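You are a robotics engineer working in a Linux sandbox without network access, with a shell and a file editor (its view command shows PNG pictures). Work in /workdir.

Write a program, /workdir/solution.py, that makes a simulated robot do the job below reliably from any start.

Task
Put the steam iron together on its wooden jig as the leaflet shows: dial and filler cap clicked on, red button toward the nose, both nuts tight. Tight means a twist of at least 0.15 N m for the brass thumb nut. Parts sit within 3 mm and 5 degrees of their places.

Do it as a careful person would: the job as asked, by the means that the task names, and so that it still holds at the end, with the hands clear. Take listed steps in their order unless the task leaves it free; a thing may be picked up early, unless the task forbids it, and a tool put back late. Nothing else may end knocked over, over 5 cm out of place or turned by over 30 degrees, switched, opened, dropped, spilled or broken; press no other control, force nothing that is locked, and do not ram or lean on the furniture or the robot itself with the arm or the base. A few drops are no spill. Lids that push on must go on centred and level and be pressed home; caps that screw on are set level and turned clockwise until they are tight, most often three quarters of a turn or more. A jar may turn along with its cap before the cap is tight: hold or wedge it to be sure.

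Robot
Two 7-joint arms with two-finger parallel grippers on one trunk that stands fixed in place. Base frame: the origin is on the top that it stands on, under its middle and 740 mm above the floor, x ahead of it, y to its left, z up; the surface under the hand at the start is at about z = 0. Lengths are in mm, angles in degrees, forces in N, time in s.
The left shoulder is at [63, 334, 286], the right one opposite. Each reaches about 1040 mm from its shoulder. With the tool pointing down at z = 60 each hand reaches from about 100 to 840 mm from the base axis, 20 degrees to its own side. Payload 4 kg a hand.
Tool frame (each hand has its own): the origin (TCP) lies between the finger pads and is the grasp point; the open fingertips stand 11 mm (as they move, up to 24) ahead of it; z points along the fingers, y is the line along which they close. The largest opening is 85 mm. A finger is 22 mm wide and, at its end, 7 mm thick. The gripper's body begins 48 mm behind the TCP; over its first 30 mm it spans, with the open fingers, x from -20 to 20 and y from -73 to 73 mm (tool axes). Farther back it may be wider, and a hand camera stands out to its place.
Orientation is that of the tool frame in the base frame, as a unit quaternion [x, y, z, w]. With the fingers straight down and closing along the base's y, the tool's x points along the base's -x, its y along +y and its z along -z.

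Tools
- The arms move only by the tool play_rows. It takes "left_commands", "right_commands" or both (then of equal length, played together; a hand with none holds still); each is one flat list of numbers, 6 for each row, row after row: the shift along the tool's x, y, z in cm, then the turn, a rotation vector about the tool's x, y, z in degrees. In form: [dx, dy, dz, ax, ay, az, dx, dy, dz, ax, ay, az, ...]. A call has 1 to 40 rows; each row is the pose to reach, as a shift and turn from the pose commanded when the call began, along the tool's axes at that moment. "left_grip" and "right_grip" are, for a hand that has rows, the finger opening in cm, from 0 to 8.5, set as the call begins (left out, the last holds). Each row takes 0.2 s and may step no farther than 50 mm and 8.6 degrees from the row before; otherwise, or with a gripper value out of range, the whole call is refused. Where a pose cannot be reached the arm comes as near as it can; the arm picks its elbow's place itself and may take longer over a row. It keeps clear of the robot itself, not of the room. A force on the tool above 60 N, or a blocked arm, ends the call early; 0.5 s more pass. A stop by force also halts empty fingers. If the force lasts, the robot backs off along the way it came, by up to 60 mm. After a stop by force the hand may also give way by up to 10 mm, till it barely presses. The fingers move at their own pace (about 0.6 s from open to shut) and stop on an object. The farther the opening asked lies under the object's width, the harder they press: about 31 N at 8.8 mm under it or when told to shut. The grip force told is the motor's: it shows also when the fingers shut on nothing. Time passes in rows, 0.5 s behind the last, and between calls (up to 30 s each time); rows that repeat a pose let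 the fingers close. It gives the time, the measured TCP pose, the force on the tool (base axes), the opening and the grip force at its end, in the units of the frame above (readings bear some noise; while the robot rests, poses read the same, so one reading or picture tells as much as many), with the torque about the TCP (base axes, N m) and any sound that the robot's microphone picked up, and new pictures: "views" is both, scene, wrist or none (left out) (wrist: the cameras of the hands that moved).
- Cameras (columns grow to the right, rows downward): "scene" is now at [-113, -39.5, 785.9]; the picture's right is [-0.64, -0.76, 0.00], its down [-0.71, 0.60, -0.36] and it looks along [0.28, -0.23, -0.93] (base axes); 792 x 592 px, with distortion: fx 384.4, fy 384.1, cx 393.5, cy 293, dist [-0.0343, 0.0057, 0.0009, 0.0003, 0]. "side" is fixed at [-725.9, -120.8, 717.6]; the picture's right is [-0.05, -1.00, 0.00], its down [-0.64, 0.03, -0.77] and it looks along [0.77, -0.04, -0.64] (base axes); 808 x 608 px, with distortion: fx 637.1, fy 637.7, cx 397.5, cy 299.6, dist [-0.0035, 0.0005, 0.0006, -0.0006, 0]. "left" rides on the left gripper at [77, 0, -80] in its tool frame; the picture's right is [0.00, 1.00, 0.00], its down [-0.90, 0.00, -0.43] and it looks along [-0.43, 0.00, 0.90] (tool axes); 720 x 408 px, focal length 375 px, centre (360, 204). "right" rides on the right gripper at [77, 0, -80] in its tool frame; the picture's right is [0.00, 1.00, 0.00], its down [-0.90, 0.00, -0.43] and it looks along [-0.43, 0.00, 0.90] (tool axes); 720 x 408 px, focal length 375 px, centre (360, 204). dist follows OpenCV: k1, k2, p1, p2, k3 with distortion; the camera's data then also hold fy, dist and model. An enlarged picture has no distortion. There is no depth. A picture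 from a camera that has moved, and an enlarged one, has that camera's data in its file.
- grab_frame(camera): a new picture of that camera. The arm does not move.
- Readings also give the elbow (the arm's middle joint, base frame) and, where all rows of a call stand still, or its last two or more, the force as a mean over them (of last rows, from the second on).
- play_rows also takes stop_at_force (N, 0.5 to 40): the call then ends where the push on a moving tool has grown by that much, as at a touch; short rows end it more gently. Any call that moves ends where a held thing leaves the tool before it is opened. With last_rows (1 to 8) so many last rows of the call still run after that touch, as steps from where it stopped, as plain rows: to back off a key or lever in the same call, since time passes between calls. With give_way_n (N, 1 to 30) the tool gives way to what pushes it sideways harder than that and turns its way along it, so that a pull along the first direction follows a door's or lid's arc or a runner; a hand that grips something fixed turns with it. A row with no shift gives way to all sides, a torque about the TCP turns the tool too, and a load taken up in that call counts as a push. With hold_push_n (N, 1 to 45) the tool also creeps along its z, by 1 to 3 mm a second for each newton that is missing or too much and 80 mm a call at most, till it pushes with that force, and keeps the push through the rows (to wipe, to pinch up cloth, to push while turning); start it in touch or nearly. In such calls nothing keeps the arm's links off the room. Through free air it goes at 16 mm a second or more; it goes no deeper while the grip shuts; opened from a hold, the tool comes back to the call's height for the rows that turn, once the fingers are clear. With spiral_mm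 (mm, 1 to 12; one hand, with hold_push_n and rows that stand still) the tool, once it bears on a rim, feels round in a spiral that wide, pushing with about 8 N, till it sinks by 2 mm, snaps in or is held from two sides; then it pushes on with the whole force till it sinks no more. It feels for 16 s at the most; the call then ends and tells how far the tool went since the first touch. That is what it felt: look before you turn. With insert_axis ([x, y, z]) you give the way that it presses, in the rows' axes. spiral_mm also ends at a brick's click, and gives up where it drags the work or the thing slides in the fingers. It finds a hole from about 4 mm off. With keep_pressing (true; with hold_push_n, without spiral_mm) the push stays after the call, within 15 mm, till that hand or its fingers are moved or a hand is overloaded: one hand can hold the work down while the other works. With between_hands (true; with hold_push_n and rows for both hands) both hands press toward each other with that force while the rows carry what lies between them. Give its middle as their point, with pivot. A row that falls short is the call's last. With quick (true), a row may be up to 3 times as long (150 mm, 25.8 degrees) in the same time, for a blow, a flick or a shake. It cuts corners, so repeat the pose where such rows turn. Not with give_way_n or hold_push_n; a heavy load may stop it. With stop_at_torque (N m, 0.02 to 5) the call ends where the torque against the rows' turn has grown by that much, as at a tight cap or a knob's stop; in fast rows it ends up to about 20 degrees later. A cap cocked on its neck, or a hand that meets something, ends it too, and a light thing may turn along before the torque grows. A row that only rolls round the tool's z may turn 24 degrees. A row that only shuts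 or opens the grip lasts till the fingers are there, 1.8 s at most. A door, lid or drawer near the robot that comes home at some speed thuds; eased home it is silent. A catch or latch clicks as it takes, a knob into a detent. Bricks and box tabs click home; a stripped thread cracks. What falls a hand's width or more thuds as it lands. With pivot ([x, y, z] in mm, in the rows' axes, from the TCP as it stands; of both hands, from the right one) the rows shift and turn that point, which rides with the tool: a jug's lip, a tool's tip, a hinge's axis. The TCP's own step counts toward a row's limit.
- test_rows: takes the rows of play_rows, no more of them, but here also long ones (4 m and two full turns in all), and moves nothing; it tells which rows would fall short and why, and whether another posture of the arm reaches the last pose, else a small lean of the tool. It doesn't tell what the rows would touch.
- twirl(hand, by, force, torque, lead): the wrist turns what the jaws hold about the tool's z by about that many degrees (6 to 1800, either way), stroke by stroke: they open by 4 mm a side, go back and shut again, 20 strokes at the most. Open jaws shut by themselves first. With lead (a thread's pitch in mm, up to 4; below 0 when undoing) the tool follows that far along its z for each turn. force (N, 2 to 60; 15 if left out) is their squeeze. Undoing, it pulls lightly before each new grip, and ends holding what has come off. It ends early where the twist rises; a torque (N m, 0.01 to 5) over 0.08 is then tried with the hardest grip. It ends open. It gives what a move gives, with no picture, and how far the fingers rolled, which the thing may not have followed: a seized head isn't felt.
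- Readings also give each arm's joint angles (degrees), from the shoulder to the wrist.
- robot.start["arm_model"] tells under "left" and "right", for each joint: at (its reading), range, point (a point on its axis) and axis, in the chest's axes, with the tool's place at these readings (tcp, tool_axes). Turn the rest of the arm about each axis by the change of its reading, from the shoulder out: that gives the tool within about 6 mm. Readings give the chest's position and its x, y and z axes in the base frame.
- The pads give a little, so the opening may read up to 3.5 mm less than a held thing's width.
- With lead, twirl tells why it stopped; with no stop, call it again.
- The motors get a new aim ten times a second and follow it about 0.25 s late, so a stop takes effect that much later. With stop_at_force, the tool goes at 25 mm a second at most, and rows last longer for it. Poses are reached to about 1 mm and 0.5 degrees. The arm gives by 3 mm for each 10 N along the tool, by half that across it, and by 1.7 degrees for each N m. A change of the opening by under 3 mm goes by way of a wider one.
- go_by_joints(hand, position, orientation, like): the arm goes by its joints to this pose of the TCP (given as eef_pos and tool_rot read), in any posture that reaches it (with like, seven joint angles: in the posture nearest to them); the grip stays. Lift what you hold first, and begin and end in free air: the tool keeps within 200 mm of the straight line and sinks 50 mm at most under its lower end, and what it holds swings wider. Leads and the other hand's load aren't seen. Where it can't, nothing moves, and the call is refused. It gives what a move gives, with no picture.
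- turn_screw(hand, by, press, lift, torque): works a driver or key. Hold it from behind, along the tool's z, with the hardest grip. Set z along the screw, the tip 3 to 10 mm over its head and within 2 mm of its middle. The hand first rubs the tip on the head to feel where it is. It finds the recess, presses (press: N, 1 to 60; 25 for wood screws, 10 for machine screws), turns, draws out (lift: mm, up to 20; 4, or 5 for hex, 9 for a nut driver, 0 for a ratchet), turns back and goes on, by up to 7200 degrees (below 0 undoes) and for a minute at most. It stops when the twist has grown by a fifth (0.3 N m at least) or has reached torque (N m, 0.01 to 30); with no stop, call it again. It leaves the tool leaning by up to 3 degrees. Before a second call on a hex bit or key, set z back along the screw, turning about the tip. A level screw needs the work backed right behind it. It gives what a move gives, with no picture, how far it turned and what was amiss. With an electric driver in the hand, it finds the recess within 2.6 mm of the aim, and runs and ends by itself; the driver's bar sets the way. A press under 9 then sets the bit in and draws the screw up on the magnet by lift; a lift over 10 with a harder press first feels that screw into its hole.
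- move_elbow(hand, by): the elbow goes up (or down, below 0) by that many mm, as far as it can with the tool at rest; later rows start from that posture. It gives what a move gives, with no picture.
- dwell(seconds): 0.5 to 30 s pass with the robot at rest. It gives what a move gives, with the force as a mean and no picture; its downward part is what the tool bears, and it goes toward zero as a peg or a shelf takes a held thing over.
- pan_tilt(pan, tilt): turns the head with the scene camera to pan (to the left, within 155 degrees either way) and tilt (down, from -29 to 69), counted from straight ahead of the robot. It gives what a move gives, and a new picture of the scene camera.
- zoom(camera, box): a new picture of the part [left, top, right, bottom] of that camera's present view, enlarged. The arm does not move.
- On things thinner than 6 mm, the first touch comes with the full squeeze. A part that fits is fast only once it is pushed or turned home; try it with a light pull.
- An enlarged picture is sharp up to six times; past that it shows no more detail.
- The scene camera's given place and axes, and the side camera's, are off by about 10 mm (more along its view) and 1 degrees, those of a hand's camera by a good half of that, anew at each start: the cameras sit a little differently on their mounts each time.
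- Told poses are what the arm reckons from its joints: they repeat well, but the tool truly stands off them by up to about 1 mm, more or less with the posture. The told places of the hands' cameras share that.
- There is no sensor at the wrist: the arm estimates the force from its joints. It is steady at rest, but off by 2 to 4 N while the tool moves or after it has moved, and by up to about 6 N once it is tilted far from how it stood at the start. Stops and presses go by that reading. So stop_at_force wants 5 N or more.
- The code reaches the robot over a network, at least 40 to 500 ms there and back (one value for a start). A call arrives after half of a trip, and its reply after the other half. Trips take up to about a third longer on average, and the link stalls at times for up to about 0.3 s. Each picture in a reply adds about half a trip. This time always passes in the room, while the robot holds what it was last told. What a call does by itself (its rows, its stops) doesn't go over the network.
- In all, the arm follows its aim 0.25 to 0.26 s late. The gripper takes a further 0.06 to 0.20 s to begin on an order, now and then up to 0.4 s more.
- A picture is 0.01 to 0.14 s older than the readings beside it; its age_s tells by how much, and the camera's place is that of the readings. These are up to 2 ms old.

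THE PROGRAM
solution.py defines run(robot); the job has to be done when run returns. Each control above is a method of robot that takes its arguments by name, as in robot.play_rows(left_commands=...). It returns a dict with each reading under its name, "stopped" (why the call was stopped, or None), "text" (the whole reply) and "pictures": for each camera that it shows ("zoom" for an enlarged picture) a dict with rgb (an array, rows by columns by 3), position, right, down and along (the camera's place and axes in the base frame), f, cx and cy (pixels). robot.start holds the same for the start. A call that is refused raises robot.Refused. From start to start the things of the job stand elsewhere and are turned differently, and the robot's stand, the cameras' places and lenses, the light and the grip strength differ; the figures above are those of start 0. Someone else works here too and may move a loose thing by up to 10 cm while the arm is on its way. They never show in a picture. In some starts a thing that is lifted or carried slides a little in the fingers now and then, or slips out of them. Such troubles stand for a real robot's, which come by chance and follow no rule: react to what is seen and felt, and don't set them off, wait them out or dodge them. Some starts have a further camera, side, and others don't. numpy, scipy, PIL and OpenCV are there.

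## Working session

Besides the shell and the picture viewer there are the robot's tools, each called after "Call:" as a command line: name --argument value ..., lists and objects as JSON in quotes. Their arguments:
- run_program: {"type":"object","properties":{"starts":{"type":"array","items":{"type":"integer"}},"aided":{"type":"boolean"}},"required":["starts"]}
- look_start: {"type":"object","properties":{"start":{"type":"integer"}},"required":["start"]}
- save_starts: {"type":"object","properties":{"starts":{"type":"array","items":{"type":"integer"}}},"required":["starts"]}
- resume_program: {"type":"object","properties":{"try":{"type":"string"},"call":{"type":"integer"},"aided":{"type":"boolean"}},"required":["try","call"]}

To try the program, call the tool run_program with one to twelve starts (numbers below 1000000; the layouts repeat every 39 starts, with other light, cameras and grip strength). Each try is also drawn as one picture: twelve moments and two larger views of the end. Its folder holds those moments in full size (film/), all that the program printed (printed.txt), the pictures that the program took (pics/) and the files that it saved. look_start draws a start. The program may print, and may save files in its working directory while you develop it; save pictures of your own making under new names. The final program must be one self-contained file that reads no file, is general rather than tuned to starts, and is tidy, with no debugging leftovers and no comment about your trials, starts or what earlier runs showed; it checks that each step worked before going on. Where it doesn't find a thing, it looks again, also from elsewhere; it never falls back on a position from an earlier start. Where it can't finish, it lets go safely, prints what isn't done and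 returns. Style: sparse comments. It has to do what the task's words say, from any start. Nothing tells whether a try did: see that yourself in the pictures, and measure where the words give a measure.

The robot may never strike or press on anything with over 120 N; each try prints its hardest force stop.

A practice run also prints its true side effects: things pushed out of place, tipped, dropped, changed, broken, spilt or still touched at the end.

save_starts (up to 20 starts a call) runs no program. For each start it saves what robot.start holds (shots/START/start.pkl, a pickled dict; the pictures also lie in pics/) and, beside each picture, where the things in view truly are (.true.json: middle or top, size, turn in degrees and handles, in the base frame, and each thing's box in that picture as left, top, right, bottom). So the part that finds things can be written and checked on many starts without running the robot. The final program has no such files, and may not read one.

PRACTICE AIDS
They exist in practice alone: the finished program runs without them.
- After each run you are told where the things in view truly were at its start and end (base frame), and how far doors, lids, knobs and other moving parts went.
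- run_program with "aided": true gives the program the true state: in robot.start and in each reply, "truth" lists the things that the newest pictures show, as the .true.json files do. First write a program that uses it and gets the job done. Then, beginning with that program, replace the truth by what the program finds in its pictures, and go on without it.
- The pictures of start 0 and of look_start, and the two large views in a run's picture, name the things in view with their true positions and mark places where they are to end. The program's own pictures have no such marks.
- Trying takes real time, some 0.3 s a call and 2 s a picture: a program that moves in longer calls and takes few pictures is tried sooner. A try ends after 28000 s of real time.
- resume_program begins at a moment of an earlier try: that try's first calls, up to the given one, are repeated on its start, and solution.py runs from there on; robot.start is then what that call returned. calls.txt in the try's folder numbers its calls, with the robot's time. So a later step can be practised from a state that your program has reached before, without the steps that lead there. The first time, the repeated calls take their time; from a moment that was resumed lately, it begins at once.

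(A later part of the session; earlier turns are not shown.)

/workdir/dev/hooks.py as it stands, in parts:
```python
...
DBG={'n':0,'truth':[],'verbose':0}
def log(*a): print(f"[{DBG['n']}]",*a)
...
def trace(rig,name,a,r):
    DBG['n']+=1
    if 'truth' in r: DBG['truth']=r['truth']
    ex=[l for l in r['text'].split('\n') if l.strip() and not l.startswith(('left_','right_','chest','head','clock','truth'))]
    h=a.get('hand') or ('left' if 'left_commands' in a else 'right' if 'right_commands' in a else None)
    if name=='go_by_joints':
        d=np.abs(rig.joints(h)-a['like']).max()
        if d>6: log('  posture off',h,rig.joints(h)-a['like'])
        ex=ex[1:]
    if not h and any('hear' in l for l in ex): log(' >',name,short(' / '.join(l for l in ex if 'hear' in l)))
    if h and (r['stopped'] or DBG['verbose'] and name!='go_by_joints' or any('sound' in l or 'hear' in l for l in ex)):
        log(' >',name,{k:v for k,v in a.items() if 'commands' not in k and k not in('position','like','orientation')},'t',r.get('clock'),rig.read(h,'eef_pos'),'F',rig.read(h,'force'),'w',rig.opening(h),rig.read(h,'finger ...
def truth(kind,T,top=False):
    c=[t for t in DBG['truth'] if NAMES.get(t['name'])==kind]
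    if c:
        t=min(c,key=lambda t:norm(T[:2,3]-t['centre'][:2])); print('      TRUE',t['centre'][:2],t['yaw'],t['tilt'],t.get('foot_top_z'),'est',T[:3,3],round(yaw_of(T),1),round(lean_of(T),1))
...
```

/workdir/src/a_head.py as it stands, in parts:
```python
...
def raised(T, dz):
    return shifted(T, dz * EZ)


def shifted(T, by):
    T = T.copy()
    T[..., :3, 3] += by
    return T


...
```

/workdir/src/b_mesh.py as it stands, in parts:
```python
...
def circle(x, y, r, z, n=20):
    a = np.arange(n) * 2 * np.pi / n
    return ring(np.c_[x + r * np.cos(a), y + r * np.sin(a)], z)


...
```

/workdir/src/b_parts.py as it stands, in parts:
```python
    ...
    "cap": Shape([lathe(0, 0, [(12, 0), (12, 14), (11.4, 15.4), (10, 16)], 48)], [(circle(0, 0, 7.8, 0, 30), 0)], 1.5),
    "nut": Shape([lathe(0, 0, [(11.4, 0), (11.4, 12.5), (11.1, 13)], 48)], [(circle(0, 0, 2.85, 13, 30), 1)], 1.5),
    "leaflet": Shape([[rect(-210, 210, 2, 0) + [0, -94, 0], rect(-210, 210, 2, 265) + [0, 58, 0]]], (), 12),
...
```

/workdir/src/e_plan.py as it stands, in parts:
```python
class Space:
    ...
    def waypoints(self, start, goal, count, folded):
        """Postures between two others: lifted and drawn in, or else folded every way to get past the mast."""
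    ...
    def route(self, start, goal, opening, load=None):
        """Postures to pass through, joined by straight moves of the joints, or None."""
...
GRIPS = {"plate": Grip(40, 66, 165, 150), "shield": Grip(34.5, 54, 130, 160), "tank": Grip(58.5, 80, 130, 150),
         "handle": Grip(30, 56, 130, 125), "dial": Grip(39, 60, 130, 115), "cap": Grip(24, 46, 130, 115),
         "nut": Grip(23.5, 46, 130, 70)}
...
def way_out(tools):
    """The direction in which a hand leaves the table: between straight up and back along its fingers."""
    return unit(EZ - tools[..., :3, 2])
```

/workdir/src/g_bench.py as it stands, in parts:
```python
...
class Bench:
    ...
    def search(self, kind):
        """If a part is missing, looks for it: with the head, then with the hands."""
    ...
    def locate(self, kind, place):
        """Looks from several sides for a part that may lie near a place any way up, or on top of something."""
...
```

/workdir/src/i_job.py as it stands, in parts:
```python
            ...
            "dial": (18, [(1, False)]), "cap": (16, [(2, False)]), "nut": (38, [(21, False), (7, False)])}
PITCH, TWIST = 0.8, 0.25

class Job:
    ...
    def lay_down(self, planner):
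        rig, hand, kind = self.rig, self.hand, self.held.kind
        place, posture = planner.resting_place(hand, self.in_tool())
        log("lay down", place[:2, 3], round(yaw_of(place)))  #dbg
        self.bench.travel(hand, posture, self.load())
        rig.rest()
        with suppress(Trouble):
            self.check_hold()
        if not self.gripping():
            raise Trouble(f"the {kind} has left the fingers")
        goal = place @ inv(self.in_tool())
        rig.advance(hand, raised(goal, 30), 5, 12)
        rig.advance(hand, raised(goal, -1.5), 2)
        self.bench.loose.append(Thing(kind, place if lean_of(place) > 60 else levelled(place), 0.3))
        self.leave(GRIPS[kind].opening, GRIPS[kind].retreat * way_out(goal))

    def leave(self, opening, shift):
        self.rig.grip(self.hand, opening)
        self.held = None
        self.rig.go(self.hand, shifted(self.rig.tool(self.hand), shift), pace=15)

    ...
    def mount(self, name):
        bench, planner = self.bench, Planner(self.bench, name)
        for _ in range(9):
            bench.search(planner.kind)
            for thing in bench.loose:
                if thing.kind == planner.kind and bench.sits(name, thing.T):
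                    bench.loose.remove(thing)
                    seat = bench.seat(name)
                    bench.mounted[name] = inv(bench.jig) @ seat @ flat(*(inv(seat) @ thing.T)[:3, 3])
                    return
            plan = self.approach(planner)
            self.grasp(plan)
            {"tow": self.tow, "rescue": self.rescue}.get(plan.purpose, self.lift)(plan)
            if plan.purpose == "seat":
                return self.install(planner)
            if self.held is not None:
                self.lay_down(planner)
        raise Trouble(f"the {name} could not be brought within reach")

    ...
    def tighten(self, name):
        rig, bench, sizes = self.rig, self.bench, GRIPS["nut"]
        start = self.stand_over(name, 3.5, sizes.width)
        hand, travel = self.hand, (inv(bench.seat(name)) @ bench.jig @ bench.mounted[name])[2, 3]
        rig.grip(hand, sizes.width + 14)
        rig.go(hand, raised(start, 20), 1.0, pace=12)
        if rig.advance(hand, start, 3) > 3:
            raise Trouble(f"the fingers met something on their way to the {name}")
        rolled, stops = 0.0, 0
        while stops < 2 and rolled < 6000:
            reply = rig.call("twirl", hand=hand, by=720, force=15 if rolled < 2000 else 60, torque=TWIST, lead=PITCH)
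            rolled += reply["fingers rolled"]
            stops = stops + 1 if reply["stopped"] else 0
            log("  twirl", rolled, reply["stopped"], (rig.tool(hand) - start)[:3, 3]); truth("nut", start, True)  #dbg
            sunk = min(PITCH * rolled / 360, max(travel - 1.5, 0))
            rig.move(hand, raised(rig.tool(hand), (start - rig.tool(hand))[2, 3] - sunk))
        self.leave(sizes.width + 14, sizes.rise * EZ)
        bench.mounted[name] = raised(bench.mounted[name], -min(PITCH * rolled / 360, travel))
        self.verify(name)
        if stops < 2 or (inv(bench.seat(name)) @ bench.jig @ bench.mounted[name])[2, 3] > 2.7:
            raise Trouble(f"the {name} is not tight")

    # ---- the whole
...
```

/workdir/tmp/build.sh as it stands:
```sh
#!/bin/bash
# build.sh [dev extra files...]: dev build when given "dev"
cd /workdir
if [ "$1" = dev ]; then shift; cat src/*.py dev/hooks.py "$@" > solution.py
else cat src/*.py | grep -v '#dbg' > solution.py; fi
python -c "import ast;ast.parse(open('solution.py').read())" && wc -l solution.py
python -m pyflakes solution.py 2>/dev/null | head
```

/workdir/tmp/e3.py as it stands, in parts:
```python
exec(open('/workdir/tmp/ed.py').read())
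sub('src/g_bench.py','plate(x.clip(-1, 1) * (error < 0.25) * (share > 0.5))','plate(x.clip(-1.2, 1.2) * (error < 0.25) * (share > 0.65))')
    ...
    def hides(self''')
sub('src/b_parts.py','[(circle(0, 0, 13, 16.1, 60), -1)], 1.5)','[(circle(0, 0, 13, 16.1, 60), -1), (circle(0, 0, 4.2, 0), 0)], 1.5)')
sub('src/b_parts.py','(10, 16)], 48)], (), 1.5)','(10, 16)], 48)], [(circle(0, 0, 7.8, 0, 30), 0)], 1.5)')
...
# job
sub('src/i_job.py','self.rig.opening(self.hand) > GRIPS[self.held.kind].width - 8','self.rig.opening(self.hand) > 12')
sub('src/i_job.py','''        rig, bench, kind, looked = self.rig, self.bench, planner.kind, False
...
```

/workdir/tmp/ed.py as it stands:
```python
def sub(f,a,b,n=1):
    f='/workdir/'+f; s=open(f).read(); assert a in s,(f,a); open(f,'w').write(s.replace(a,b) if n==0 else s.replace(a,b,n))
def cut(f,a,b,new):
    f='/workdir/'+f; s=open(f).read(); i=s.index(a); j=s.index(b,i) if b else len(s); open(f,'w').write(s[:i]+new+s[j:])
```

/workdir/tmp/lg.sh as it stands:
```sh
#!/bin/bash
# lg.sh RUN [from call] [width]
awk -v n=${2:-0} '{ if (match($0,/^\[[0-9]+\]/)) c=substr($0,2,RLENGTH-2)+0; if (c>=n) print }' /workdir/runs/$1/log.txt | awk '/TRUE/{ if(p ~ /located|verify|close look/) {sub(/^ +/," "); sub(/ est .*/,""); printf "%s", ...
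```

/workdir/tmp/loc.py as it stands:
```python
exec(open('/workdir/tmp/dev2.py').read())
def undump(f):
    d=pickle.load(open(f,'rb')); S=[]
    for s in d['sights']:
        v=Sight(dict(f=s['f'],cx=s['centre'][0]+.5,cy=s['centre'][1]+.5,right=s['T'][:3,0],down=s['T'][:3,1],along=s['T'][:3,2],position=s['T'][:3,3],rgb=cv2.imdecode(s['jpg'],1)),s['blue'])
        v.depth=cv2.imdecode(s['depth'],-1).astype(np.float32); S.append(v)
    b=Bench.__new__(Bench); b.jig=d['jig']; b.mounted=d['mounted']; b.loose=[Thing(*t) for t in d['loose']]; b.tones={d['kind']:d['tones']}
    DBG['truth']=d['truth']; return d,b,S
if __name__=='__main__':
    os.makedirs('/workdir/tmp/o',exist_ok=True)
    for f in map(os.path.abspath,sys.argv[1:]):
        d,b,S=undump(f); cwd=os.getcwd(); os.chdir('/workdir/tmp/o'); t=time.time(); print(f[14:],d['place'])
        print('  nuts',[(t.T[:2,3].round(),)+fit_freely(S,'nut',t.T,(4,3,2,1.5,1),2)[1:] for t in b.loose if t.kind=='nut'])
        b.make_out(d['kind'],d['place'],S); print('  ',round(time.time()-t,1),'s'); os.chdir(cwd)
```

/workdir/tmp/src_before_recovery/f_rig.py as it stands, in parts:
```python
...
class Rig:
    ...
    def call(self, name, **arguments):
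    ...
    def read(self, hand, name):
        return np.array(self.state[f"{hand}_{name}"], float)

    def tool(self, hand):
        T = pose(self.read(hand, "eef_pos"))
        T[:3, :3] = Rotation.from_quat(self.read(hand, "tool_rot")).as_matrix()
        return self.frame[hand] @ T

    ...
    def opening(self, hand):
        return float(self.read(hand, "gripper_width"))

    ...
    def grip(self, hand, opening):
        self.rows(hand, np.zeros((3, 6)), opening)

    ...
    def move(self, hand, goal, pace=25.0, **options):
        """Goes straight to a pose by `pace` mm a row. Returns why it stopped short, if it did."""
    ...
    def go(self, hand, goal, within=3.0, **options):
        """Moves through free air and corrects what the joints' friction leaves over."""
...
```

```bash
cd /workdir; tmp/lg.sh 021_start8 215 | grep -v "^ " | head -90
```

```text
[245] plan handle seat left 1.2 
[252] plan handle seat left 0.3 
[255]   close look [-0.44 -0.34] 0.99 TRUE [129.0, -127.0] -107.0 0 [0.0, 66.0]
[267] heard: thud
[268] FORCED DROP handle table [ 411.33 -221.47  202.34]
Setback: forced drop.
[286]   located handle [ 457.13 -224.14   15.94] -18 88 0.72 2322 TRUE [446.0, -255.0] -18.0 90 [-4.0, 39.0]
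[286] plan handle rescue right 9.2 
[291] plan handle rescue right 8.0 
[294]   close look [-0.34  1.1 ] 0.81 TRUE [446.0, -255.0] -18.0 90 [-4.0, 39.0]
[300] lay down [ 387.5  -201.67] 0
[309] plan handle seat left 0.8 
[335]   located handle [ 384.21 -187.74   18.12] 26 90 0.75 2360 TRUE [399.0, -218.0] 26.0 90 [-4.0, 39.0]
[335] plan handle rescue right 9.6 
[339] plan handle rescue right 8.4 
[342]   close look [-1.04 -0.75] 0.8 TRUE [399.0, -218.0] 26.0 90 [-4.0, 39.0]
[348] lay down [ 387.5  -201.67] 0
[357] plan handle seat left 0.6 
[381]   located handle [ 391.52 -205.03   16.02] 12 88 0.77 2380 TRUE [398.0, -237.0] 12.0 90 [-4.0, 39.0]
[381] plan handle rescue right 9.2 
[386] plan handle rescue right 8.1 
[389]   close look [-0.9   1.06] 0.79 TRUE [398.0, -237.0] 12.0 90 [-4.0, 39.0]
[395] lay down [ 387.5  -201.67] 0
[404] plan handle seat left 0.6 
[428]   located handle [ 395.65 -215.79   15.96] 1 88 0.74 2384 TRUE [396.0, -249.0] 1.0 90 [-4.0, 39.0]
[428] plan handle rescue right 9.2 
[433] plan handle rescue right 8.1 
[436]   close look [-0.57  1.28] 0.77 TRUE [396.0, -249.0] 1.0 90 [-4.0, 39.0]
[443] lay down [ 387.5  -201.67] 0
[452] plan handle seat left 0.6 
[476]   located handle [ 389.62 -195.8    15.81] 10 88 0.78 2378 TRUE [395.0, -229.0] 10.0 90 [-4.0, 39.0]
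[476] plan handle rescue right 9.2 
[481] plan handle rescue right 8.0 
[484]   close look [-0.66  1.48] 0.78 TRUE [395.0, -229.0] 10.0 90 [-4.0, 39.0]
[490] lay down [ 387.5  -201.67] 0
[499] plan handle seat left 0.6 
[523]   located handle [ 390.37 -207.97   16.51] 8 88 0.78 2384 TRUE [395.0, -241.0] 8.0 90 [-4.0, 39.0]
[523] plan handle rescue right 9.3 
[528] plan handle rescue right 8.1 
[531]   close look [-0.29  0.56] 0.77 TRUE [395.0, -241.0] 8.0 90 [-4.0, 39.0]
[537] lay down [ 387.5  -201.67] 0
[546] plan handle seat left 0.6 
[570]   located handle [ 393.58 -205.     15.62] 6 88 0.77 2386 TRUE [397.0, -238.0] 6.0 90 [-4.0, 39.0]
[570] plan handle rescue right 9.1 
[575] plan handle rescue right 8.0 
[578]   close look [-0.39  1.48] 0.76 TRUE [397.0, -238.0] 6.0 90 [-4.0, 39.0]
[584] lay down [ 387.5  -201.67] 0
[593] plan handle seat left 0.6 
[617]   located handle [ 390.04 -194.36   16.05] 11 88 0.78 2380 TRUE [396.0, -227.0] 11.0 90 [-4.0, 39.0]
[617] plan handle rescue right 9.2 
[622] plan handle rescue right 8.1 
[625]   close look [-0.55  1.03] 0.76 TRUE [396.0, -227.0] 11.0 90 [-4.0, 39.0]
[632] lay down [ 387.5  -201.67] 0
[641] plan handle seat left 0.6 
[667]   located handle [ 388.38 -195.67   15.83] 13 88 0.77 2396 TRUE [395.0, -228.0] 13.0 90 [-4.0, 39.0]
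[667] plan handle rescue right 9.2 
[672] plan handle rescue right 8.0 
[675]   close look [-0.49  1.41] 0.76 TRUE [395.0, -228.0] 13.0 90 [-4.0, 39.0]
[681] lay down [ 387.5  -201.67] 0
Setback: the handle could not be brought within reach.
[691] plan handle seat left 0.6 
[715]   located handle [ 393.22 -193.03   15.91] 11 88 0.78 2386 TRUE [399.0, -226.0] 11.0 90 [-4.0, 39.0]
[715] plan handle rescue right 9.2 
[720] plan handle rescue right 8.0 
[723]   close look [-0.57  1.51] 0.78 TRUE [399.0, -226.0] 11.0 90 [-4.0, 39.0]
[729] lay down [ 387.5  -201.67] 0
[738] plan handle seat left 0.6 
[763]   located handle [ 389.34 -205.     15.97] 12 88 0.78 2385 TRUE [396.0, -238.0] 13.0 90 [-4.0, 39.0]
[763] plan handle rescue right 9.2 
[768] plan handle rescue right 8.1 
[771]   close look [-0.11  1.26] 0.77 TRUE [396.0, -238.0] 13.0 90 [-4.0, 39.0]
[777] lay down [ 387.5  -201.67] 0
[786] plan handle seat left 0.6 
[811]   located handle [ 391.1  -207.34   16.  ] 10 88 0.78 2384 TRUE [396.0, -240.0] 10.0 90 [-4.0, 39.0]
[811] plan handle rescue right 9.2 
[816] plan handle rescue right 8.1 
[819]   close look [-0.58  1.1 ] 0.79 TRUE [396.0, -240.0] 10.0 90 [-4.0, 39.0]
[825] lay down [ 387.5  -201.67] 0
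[834] plan handle seat left 0.6 
[859]   located handle [ 396.09 -207.25   15.97] 9 88 0.77 2384 TRUE [401.0, -240.0] 9.0 90 [-4.0, 39.0]
[859] plan handle rescue right 9.2 
[864] plan handle rescue right 8.1 
[867]   close look [-0.64  1.28] 0.78 TRUE [401.0, -240.0] 9.0 90 [-4.0, 39.0]
[873] lay down [ 387.5  -201.67] 0
[882] plan handle seat left 0.6 
[906]   located handle [ 393.32 -204.77   16.15] 11 88 0.78 2395 TRUE [400.0, -237.0] 11.0 90 [-4.0, 39.0]
[906] plan handle rescue right 9.1 
[911] plan handle rescue right 8.0 
[914]   close look [-0.44  1.15] 0.79 TRUE [400.0, -237.0] 11.0 90 [-4.0, 39.0]
```

```bash
cd /workdir && awk '/^\[294\]/,/^\[309\]/' runs/021_start8/log.txt | cut -c1-220; ls runs/021_start8 | grep -E "^d(29|30).*jpg"; python - <<'E'
import cv2,numpy as np,glob
fs=sorted(glob.glob('/workdir/runs/021_start8/d29[4-9]_*.jpg')+glob.glob('/workdir/runs/021_start8/d30?_*.jpg'))
a=[cv2.resize(cv2.imread(f),(640,362)) for f in fs]
cv2.imwrite('/workdir/tmp/a.png',np.hstack(a[:3]))
E
```

```text
[294]   close look [-0.34  1.1 ] 0.81
      TRUE [446.0, -255.0] -18.0 90 [-4.0, 39.0] est [ 456.75 -224.35   17.06] -18.2 88.9
[300]   held handle 0.76 185 [-0.16 -0.41 -0.14] [-0.03 -0.02 -0.06] tries 53
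      TRUE [445.0, -255.0] -18.0 90 [156.0, 199.0] est [ 455.88 -224.28  176.7 ] -18.1 89.2
[300] lay down [ 387.5  -201.67] 0
[304]   held handle 0.85 194 [-0.    0.55  0.58] [0.48 0.02 0.01] tries 6
      TRUE [386.0, -148.0] 0.0 1 [122.0, 190.0] est [ 386.51 -148.94  123.69] -0.4 0.7
[306]  > play_rows {'stop_at_force': 7} t 545.0 [ 453.4 -186.7   23.4] F [-0.4 -0.1 -1.5] w 33.9 20.0 | row 16: FORCE;  |  / row 16: FORCE; 
[307]  > play_rows {'stop_at_force': 7} t 546.3 [ 453.3 -186.8   23.5] F [-0.9 -0.2 -1.1] w 33.9 19.6 | row 4: FORCE;  |  / row 4: FORCE; 
[309] plan handle seat left 0.8 [ 59.  48.   0.  53.  -0.  79. -59.] None
d294_close.jpg
d300_held.jpg
d304_held.jpg
```

View /workdir/tmp/a.png

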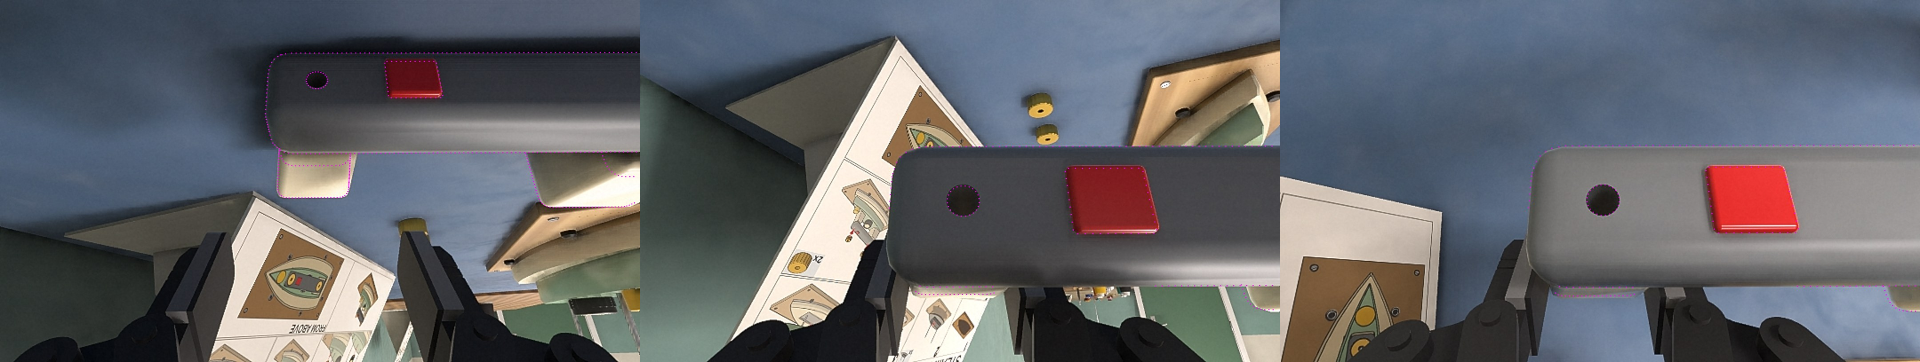

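```bash
cd /workdir && python - <<'E'
exec(open('tmp/ed.py').read())
sub('src/i_job.py','''        self.leave(GRIPS[kind].opening, GRIPS[kind].retreat * way_out(goal))
''','''        self.leave(GRIPS[kind].opening, -45 * goal[:3, 2])
        rig.go(hand, shifted(goal, GRIPS[kind].retreat * way_out(goal)), pace=15)
''')
sub('src/i_job.py','for _ in range(9):','for _ in range(7):')
sub('dev/hooks.py',"    DBG['n']+=1\n","    DBG['n']+=1\n    if DBG['n']>DBG.get('max',1000): raise RuntimeError('too many calls')\n")
E
echo "RESUME=('014_start8',245); TODO=['handle','nut 2']; FLIP=['nut 1']; DBG['max']=750" > dev/cfg.py; tmp/build.sh dev dev/cfg.py dev/drops.py
```

```text
2083 solution.py
```

Call:
resume_program --try "014_start8" --call 245 --aided true

```text
start 8: the program ran to its end; ended at 1619 s after 343 calls; force stops 0; side effects: none; picture: runs/022_start8/film.png
truly, at the start (base frame, mm): sole plate middle [231.0, 454.0, 67.0], turned 106.0 degrees; cream heat shield middle [452.0, -334.0, 9.0], turned -23.0 degrees; green water tank middle [495.0, 455.0, 19.0], turned 84.0 degrees; grey handle middle [129.0, -127.0, 33.0], turned -107.0 degrees; black heat dial middle [193.0, 177.0, 8.0], turned -67.0 degrees; yellow filler cap middle [465.0, 118.0, 8.0], turned -30.0 degrees; brass thumb nut middle [480.0, -87.0, 7.0], turned 52.0 degrees; brass thumb nut middle [477.0, -29.0, 7.0], turned -93.0 degrees; leaflet middle [644.0, 15.0, 133.0], turned -84.0 degrees
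truly, at the end (base frame, mm): sole plate middle [310.0, 39.0, 79.0], turned -91.0 degrees; cream heat shield middle [309.0, 40.0, 27.0], turned -91.0 degrees; green water tank middle [310.0, 41.0, 54.0], turned -91.0 degrees; grey handle middle [310.0, 68.0, 97.0], turned -91.0 degrees; black heat dial middle [310.0, 68.0, 72.0], turned -97.0 degrees; yellow filler cap middle [309.0, -32.0, 72.0], turned -62.0 degrees; brass thumb nut middle [310.0, 4.0, 136.0], turned 15.0 degrees; brass thumb nut middle [311.0, 129.0, 136.0], turned 127.0 degrees
forced drop. forced drop. The iron is put together. 889s
```

```bash
cd /workdir; tmp/lg.sh 022_start8 215 | grep -v "^ " | head -90
```

```text
[245] plan handle seat left 1.2 
[252] plan handle seat left 0.3 
[255]   close look [-0.2 -0.3] 0.98 TRUE [129.0, -127.0] -107.0 0 [0.0, 66.0]
[267] heard: thud
[268] FORCED DROP handle table [ 415.13 -168.47  153.44]
Setback: forced drop.
[274] plan handle seat left 0.8 
[279] plan handle seat left 0.1 
[282]   close look [ 0.17 -0.52] 0.96 TRUE [366.0, -247.0] 27.0 0 [0.0, 66.0]
[320] verify handle 0.87 [ 0.51  1.23 -1.78] 0.43 -0.06 TRUE [311.0, 68.0] -90.0 0 [64.0, 130.0]
[320] plan nut rescue left 29.2 
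[324] plan nut rescue left 28.7 
[327]   close look [-1.33 -0.69] 0.72 TRUE [477.0, -29.0] -93.0 0 [0.0, 13.0]
[334] lay down [ 387.5  -201.67] -33
[345] plan nut rescue left 11.2 
[351] plan nut rescue left 10.4 
[354]   close look [-1.45  0.19] 0.33 TRUE [384.0, -202.0] -30.0 90 [-3.0, 26.0]
[369]   located nut [ 380.25 -208.65   11.17] 150 89 0.97 328 TRUE [384.0, -202.0] -30.0 90 [-3.0, 26.0]
[369] plan nut rescue left 8.1 
[374] plan nut rescue left 7.3 
[377]   close look [ 0.77 -1.13] 0.82 TRUE [384.0, -202.0] -30.0 90 [-3.0, 26.0]
[384] lay down [ 432.5  -201.67] 140
[399] plan nut seat left 0.5 
[402] plan nut seat left 0.2 
[405]   close look [-0.82 -4.74] 0.9 TRUE [430.0, -202.0] -131.0 0 [0.0, 13.0]
[433] verify nut 1 0.9 [-0.61 -1.08  4.95] 1.09 0.66 TRUE [311.0, 130.0] 179.0 0 [135.0, 148.0]
[444]  > twirl {'hand': 'left', 'by': 720, 'force': 15, 'torque': 0.25, 'lead': 0.8} t 941.8 [310.6 131.1 158.4] F [1.2 0.6 1.2] w 35.2 0.0 | it turns too hard, or the st
[448]  > twirl {'hand': 'left', 'by': 720, 'force': 60, 'torque': 0.25, 'lead': 0.8} t 1090.1 [310.6 131.1 167.6] F [1.9 0.6 1.1] w 4.5 17.1 | the grip shut on nothing | 
[450]  > twirl {'hand': 'left', 'by': 720, 'force': 60, 'torque': 0.25, 'lead': 0.8} t 1147.2 [309.7 131.9 169.9] F [ 0.  -0.8  1.7] w 0.0 16.3 | the grip shut on nothing
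[455] verify nut 1 0.91 [-0.47 -0.14 -0.31] 1.83 0.22 TRUE [310.0, 131.0] 127.0 0 [130.0, 143.0]
[455] plan nut seat left 0.6 
[460] plan nut seat left 0.1 
[463]   close look [0.3  1.67] 0.93 TRUE [480.0, -87.0] 52.0 0 [0.0, 13.0]
[477] heard: thud
[478] FORCED DROP nut 2 table [ 344.26 -232.78  147.87]
Setback: forced drop.
[485] plan nut seat right 0.7 
[490] plan nut seat right 0.2 
[493]   close look [ 5.98 -0.22] 0.58 TRUE [421.0, -276.0] 48.0 90 [-5.0, 28.0]
[495] plan nut seat right 0.2 
[498]   close look [ 3.99 -2.18] 0.57 TRUE [421.0, -276.0] 48.0 90 [-5.0, 28.0]
[511]   located nut [ 414.77 -271.68   11.01] 50 88 0.9 419 TRUE [421.0, -276.0] 48.0 90 [-5.0, 28.0]
[511] plan nut rescue right 7.7 
[515] plan nut rescue right 7.3 
[518]   close look [0.  0.7] 0.68 TRUE [421.0, -276.0] 48.0 90 [-5.0, 28.0]
[525] lay down [ 432.5  -201.67] 18
[536] plan nut seat right 0.6 
[539] plan nut seat right 0.1 
[542]   close look [-1.26 -4.75] 0.93 TRUE [434.0, -201.0] 38.0 0 [0.0, 13.0]
[567] verify nut 2 0.9 [-0.11  0.15  5.08] 0.94 0.25 TRUE [310.0, 6.0] 80.0 0 [135.0, 148.0]
[580]  > twirl {'hand': 'right', 'by': 720, 'force': 60, 'torque': 0.25, 'lead': 0.8} t 1547.1 [309.7   4.  159.2] F [0.8 0.8 0.9] w 35.5 0.0 | the twist at the wrist ros
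[582]  > twirl {'hand': 'right', 'by': 720, 'force': 60, 'torque': 0.25, 'lead': 0.8} t 1610.9 [309.1   4.8 159.6] F [ 0.8 -1.5  2.2] w 35.2 0.0 | the twist at the wrist 
[586] verify nut 2 0.87 [-0.39 -0.71  0.46] 1.92 0.55 TRUE [310.0, 4.0] 15.0 0 [130.0, 143.0]
The iron is put together.
```

```bash
cd /workdir && awk '/^\[433\]/,/^\[455\]/' runs/022_start8/log.txt | grep -v -E "inspect|studs" | cut -c1-620; echo; awk '/^\[567\]/,/^\[586\]/' runs/022_start8/log.txt | grep -E "twirl|TRUE" | cut -c1-520; grep -h "> twirl" runs/014_*/log.txt | sed 's/.*| \(.*\) | .*/\1/' | sed 's/[0-9.]\+/N/g' | cut -c1-200 | sort | uniq -c
```

```text
[433] verify nut 1 0.9 [-0.61 -1.08  4.95] 1.09 0.66
      TRUE [311.0, 130.0] 179.0 0 [135.0, 148.0] est [308.97 129.44 135.24] -89.7 1.1
[440]   twirl 720.0 None [ 1.55  0.7  -2.12]
      TRUE [311.0, 130.0] 174.0 0 [133.0, 146.0] est [309.06 129.42 163.25] -150.0 180.0
[442]   twirl 1440.0 None [ 2.24  1.9  -1.52]
      TRUE [311.0, 131.0] 173.0 0 [131.0, 144.0] est [309.06 129.42 163.25] -150.0 180.0
[444]  > twirl {'hand': 'left', 'by': 720, 'force': 15, 'torque': 0.25, 'lead': 0.8} t 941.8 [310.6 131.1 158.4] F [1.2 0.6 1.2] w 35.2 0.0 | it turns too hard, or the strokes slip, at about 0.23 N m | fingers rolled: 680.0 / strokes: 7 / stopped: it turns too hard, or the strokes slip, at about 0.23 N m
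[444]   twirl 2120.0 it turns too hard, or the strokes slip, at about 0.23 N m [ 1.44  1.5  -5.22]
      TRUE [311.0, 131.0] 159.0 0 [130.0, 143.0] est [309.06 129.42 163.25] -150.0 180.0
[446]   twirl 2603.0 None [1.44 1.5  0.48]
      TRUE [311.0, 131.0] 130.0 0 [130.0, 143.0] est [309.06 129.42 163.25] -150.0 180.0
[448]  > twirl {'hand': 'left', 'by': 720, 'force': 60, 'torque': 0.25, 'lead': 0.8} t 1090.1 [310.6 131.1 167.6] F [1.9 0.6 1.1] w 4.5 17.1 | the grip shut on nothing | fingers rolled: 629.0 / strokes: 6 / stopped: the grip shut on nothing
[448]   twirl 3232.0 the grip shut on nothing [1.44 1.5  3.98]
      TRUE [310.0, 131.0] 127.0 0 [130.0, 143.0] est [309.06 129.42 163.25] -150.0 180.0
[450]  > twirl {'hand': 'left', 'by': 720, 'force': 60, 'torque': 0.25, 'lead': 0.8} t 1147.2 [309.7 131.9 169.9] F [ 0.  -0.8  1.7] w 0.0 16.3 | the grip shut on nothing | fingers rolled: 262.0 / strokes: 5 / stopped: the grip shut on nothing
[450]   twirl 3494.0 the grip shut on nothing [0.54 2.3  6.28]
      TRUE [310.0, 131.0] 127.0 0 [130.0, 143.0] est [309.06 129.42 163.25] -150.0 180.0

      TRUE [310.0, 6.0] 80.0 0 [135.0, 148.0] est [309.18   4.56 135.36] -89.8 0.9
[574]   twirl 720.0 None [-1.32 -1.01 -2.32]
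      TRUE [309.0, 5.0] 78.0 0 [133.0, 146.0] est [309.17   4.59 163.37] -75.0 180.0
[576]   twirl 1440.0 None [-1.62 -0.51 -2.12]
      TRUE [309.0, 5.0] 75.0 0 [131.0, 144.0] est [309.17   4.59 163.37] -75.0 180.0
[578]   twirl 2160.0 None [-1.12 -1.51 -4.32]
      TRUE [310.0, 5.0] 70.0 0 [130.0, 143.0] est [309.17   4.59 163.37] -75.0 180.0
[580]  > twirl {'hand': 'right', 'by': 720, 'force': 60, 'torque': 0.25, 'lead': 0.8} t 1547.1 [309.7   4.  159.2] F [0.8 0.8 0.9] w 35.5 0.0 | the twist at the wrist rose to the torque asked for | fingers rolled: 68.0 / strokes: 2 / stopped: the twist at the wrist rose to the torque asked for
[580]   twirl 2228.0 the twist at the wrist rose to the torque asked for [-0.72 -1.91 -3.72]
      TRUE [310.0, 5.0] 19.0 0 [130.0, 143.0] est [309.17   4.59 163.37] -75.0 180.0
[582]  > twirl {'hand': 'right', 'by': 720, 'force': 60, 'torque': 0.25, 'lead': 0.8} t 1610.9 [309.1   4.8 159.6] F [ 0.8 -1.5  2.2] w 35.2 0.0 | the twist at the wrist rose to the torque asked for | fingers rolled: 380.0 / strokes: 6 / stopped: the twist at the wrist rose to the torque asked for
[582]   twirl 2608.0 the twist at the wrist rose to the torque asked for [-1.32 -1.11 -3.32]
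      TRUE [310.0, 4.0] 15.0 0 [130.0, 143.0] est [309.17   4.59 163.37] -75.0 180.0
      4 it turns too hard, or the strokes slip, at about N N m
      1 the grip shut on nothing
     36 the twist at the wrist rose to the torque asked for
```

```bash
cd /workdir; python - <<'E'
import re,glob
for f in sorted(glob.glob('runs/01[34]_*/log.txt')):
    L=open(f).read().split('\n'); out=[]; ff=None
    for i,l in enumerate(L):
        m=re.search(r'w [\d.]+ ([\d.]+) \|',l)
        if m and float(m.group(1))>10: ff=m.group(1)
        m=re.match(r'\[\d+\]   twirl ([\d.]+) (.*) \[(.*)\]',l)
        if m:
            y=re.search(r'\] (-?[\d.]+)',L[i+1]); r=m.group(2)
            c='-' if r=='None' else 'T' if 'rose' in r else 'N' if 'nothing' in r else 'H'+re.search(r'about ([\d.]+)',r).group(1)
            if float(m.group(1))==720: out.append('\n    ')
            out.append(f"{float(m.group(1)):.0f}{c}({y.group(1)[:-2] if y else ''},{float(m.group(3).split()[2]):.0f})")
    if out: print(f[5:-8],ff,*out)
E
```

```text
013_start21 22.1 
     720-(-104,-2) 1440-(-98,-3) 2160-(-88,-4) 2758-(-159,-3) 3028T(-161,-3) 3139T(-162,-3) 
     720-(-24,-2) 1440-(-25,-2) 2160-(-24,-4) 2880-(-102,-4) 3511-(-105,-3) 4052-(-107,-4) 4204T(-108,-5) 4241T(-108,-4)
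013_start28 23.9 
     720-(3,-1) 1440-(3,-3) 2160-(3,-5) 2428T(-65,-4) 2791T(-69,-6) 
     720-(72,-1) 1440-(72,-4) 2160-(71,-4) 2450T(-9,-5) 2553T(-9,-4)
014_start1 26.9 
     720-(47,-1) 1440-(47,-3) 2120H0.21(33,-4) 2168T(-2,-3) 
     720-(-109,-1) 1440-(-111,-3) 2160-(-111,-6) 2235T(-174,-5) 2237T(-180,-5)
014_start15 36.0 
     720-(150,-2) 1440-(149,-3) 2138T(136,-4) 2155T(107,-3) 
     720-(50,-0) 1440-(50,-4) 2160-(49,-4) 2320T(-48,-3) 2320T(-48,-3)
014_start17 42.6 
     720-(-115,-2) 1440-(-118,-4) 2160-(-153,-5) 2162T(-169,-3) 2164T(-171,-3) 
     720-(32,-1) 1440-(33,-4) 2160-(33,-6) 2213T(-45,-3) 2215T(-49,-3)
014_start20 36.3 
     720-(-11,-1) 1440-(-10,-2) 2160-(-8,-4) 2213T(-67,-3) 2215T(-70,-3) 
     720-(49,0) 1440-(48,-2) 2160-(48,-4) 2208T(-16,-4) 2210T(-28,-4)
014_start27 18.2 
     720-(-60,-0) 1440-(-60,-2) 2120H0.21(-74,-3) 2178T(-118,-5) 
     720-(90,-0) 1440-(90,-2) 2160-(90,-4) 2621-(21,-1) 2677T(21,-4) 3143N(18,5)
014_start30 38.5 
     720-(108,-1) 1440-(109,-2) 2160-(109,-4) 2213T(42,-3) 2214T(38,-3) 
     720-(-35,-2) 1440-(-35,-3) 2160-(-33,-5) 2223T(-106,-3) 2225T(-109,-3)
014_start33 26.6 
     720-(103,-1) 1440-(102,-3) 2120H0.24(87,-5) 2138T(63,-3)
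014_start4 42.5 
     720-(45,-2) 1440-(45,-3) 2160-(45,-4) 2207T(-9,-3) 2219T(-30,-3) 
     720-(174,-1) 1440-(174,-3) 2160-(174,-6) 2269T(67,-3) 2270T(65,-2)
014_start5 20.0 
     720-(-15,-0) 1440-(-15,-3) 2160-(-14,-4) 2430T(-67,-4) 3009-(-71,-3) 3623T(-75,-3) 3976T(-77,-4) 
     720-(-105,-0) 1440-(-102,-4) 2160-(-97,-5) 2223T(-174,-4) 2914-(-179,-5) 3343-(178,-4) 3851-(175,-5) 4181-(173,-4) 4198T(173,-4) 4552T(170,-4)
014_start8 20.5 
     720-(-126,-1) 1440-(-127,-2) 2120H0.22(-141,-5) 2690-(-175,0) 2817T(-176,-3) 3244T(-178,0) 
     720-(64,-1) 1440-(64,-3) 2160-(64,-5) 2340T(-1,-3) 2920T(-4,-0)
```

```bash
cd /workdir && python - <<'E'
exec(open('tmp/ed.py').read())
cut('src/i_job.py','        rolled, stops = 0.0, 0','        self.leave(sizes.width + 14, sizes.rise','''        rolled, stops = 0.0, 0
        while stops < 2 and rolled < 4500:
            # Fingers that slip on a seated nut creep up it, so the last strokes come in short runs.
            by, force = (180, 60) if stops or rolled > 2000 else (720, 15)
            twist = float(np.interp(rolled, (2600, 3400), TWISTS))
            reply = rig.call("twirl", hand=hand, by=by, force=force, torque=twist, lead=PITCH)
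            rolled += max(reply["fingers rolled"], 30)
            stops += bool(re.search("twist|too hard", reply["stopped"] or ""))
            log("  twirl", rolled, reply["stopped"], (rig.tool(hand) - start)[:3, 3]); truth("nut", start, True)  #dbg
            if rig.opening(hand) < sizes.width + 5:
                rig.grip(hand, sizes.width + 12)
            sunk = min(PITCH * rolled / 360, max(travel - 1.5, 0))
            rig.move(hand, raised(rig.tool(hand), (start - rig.tool(hand))[2, 3] - sunk))
''')
sub('src/i_job.py','PITCH, TWIST = 0.8, 0.25','PITCH, TWISTS = 0.8, (0.25, 0.18)')
sub('src/b_parts.py','[(circle(0, 0, 2.85, 13, 30), 1)], 1.5)','[(circle(0, 0, 2.85, z, 30), z > 0) for z in (0, 13)], 1.5)')
E
tmp/build.sh dev dev/main.py; bash tmp/t9.sh
```

```text
2051 solution.py
1 sh:lR16>R2 ca:tR3[12]>R2 ha:lL21>R1 15s | 4 sh:lL16>L2 | 5 sh:tR24[30]>tR8[12]>R2 | 8 pl:tL4[10]>L2 | 11 sh:lR16>R1 | 15 sh:lR17>R1 ha:lR19>L1 | 17 pl:tL3[10]>L3 | 19 di:tL6[13]>L2 11s | 20 sh:lR17>L1 | 21 sh:tR9[36]>R2 ha:tL14[42]>lR20>R1 10s | 27 pl:tL5[10]>R1 10s | 30 sh:tR13[42]>lL17>L1 | 31 sh:tR7[24]>R2 | 33 sh:lR18>R1 ha:tL27[42]>tL12[22]>lL20>L1 10s | 35 sh:lR14>R1 | 
```

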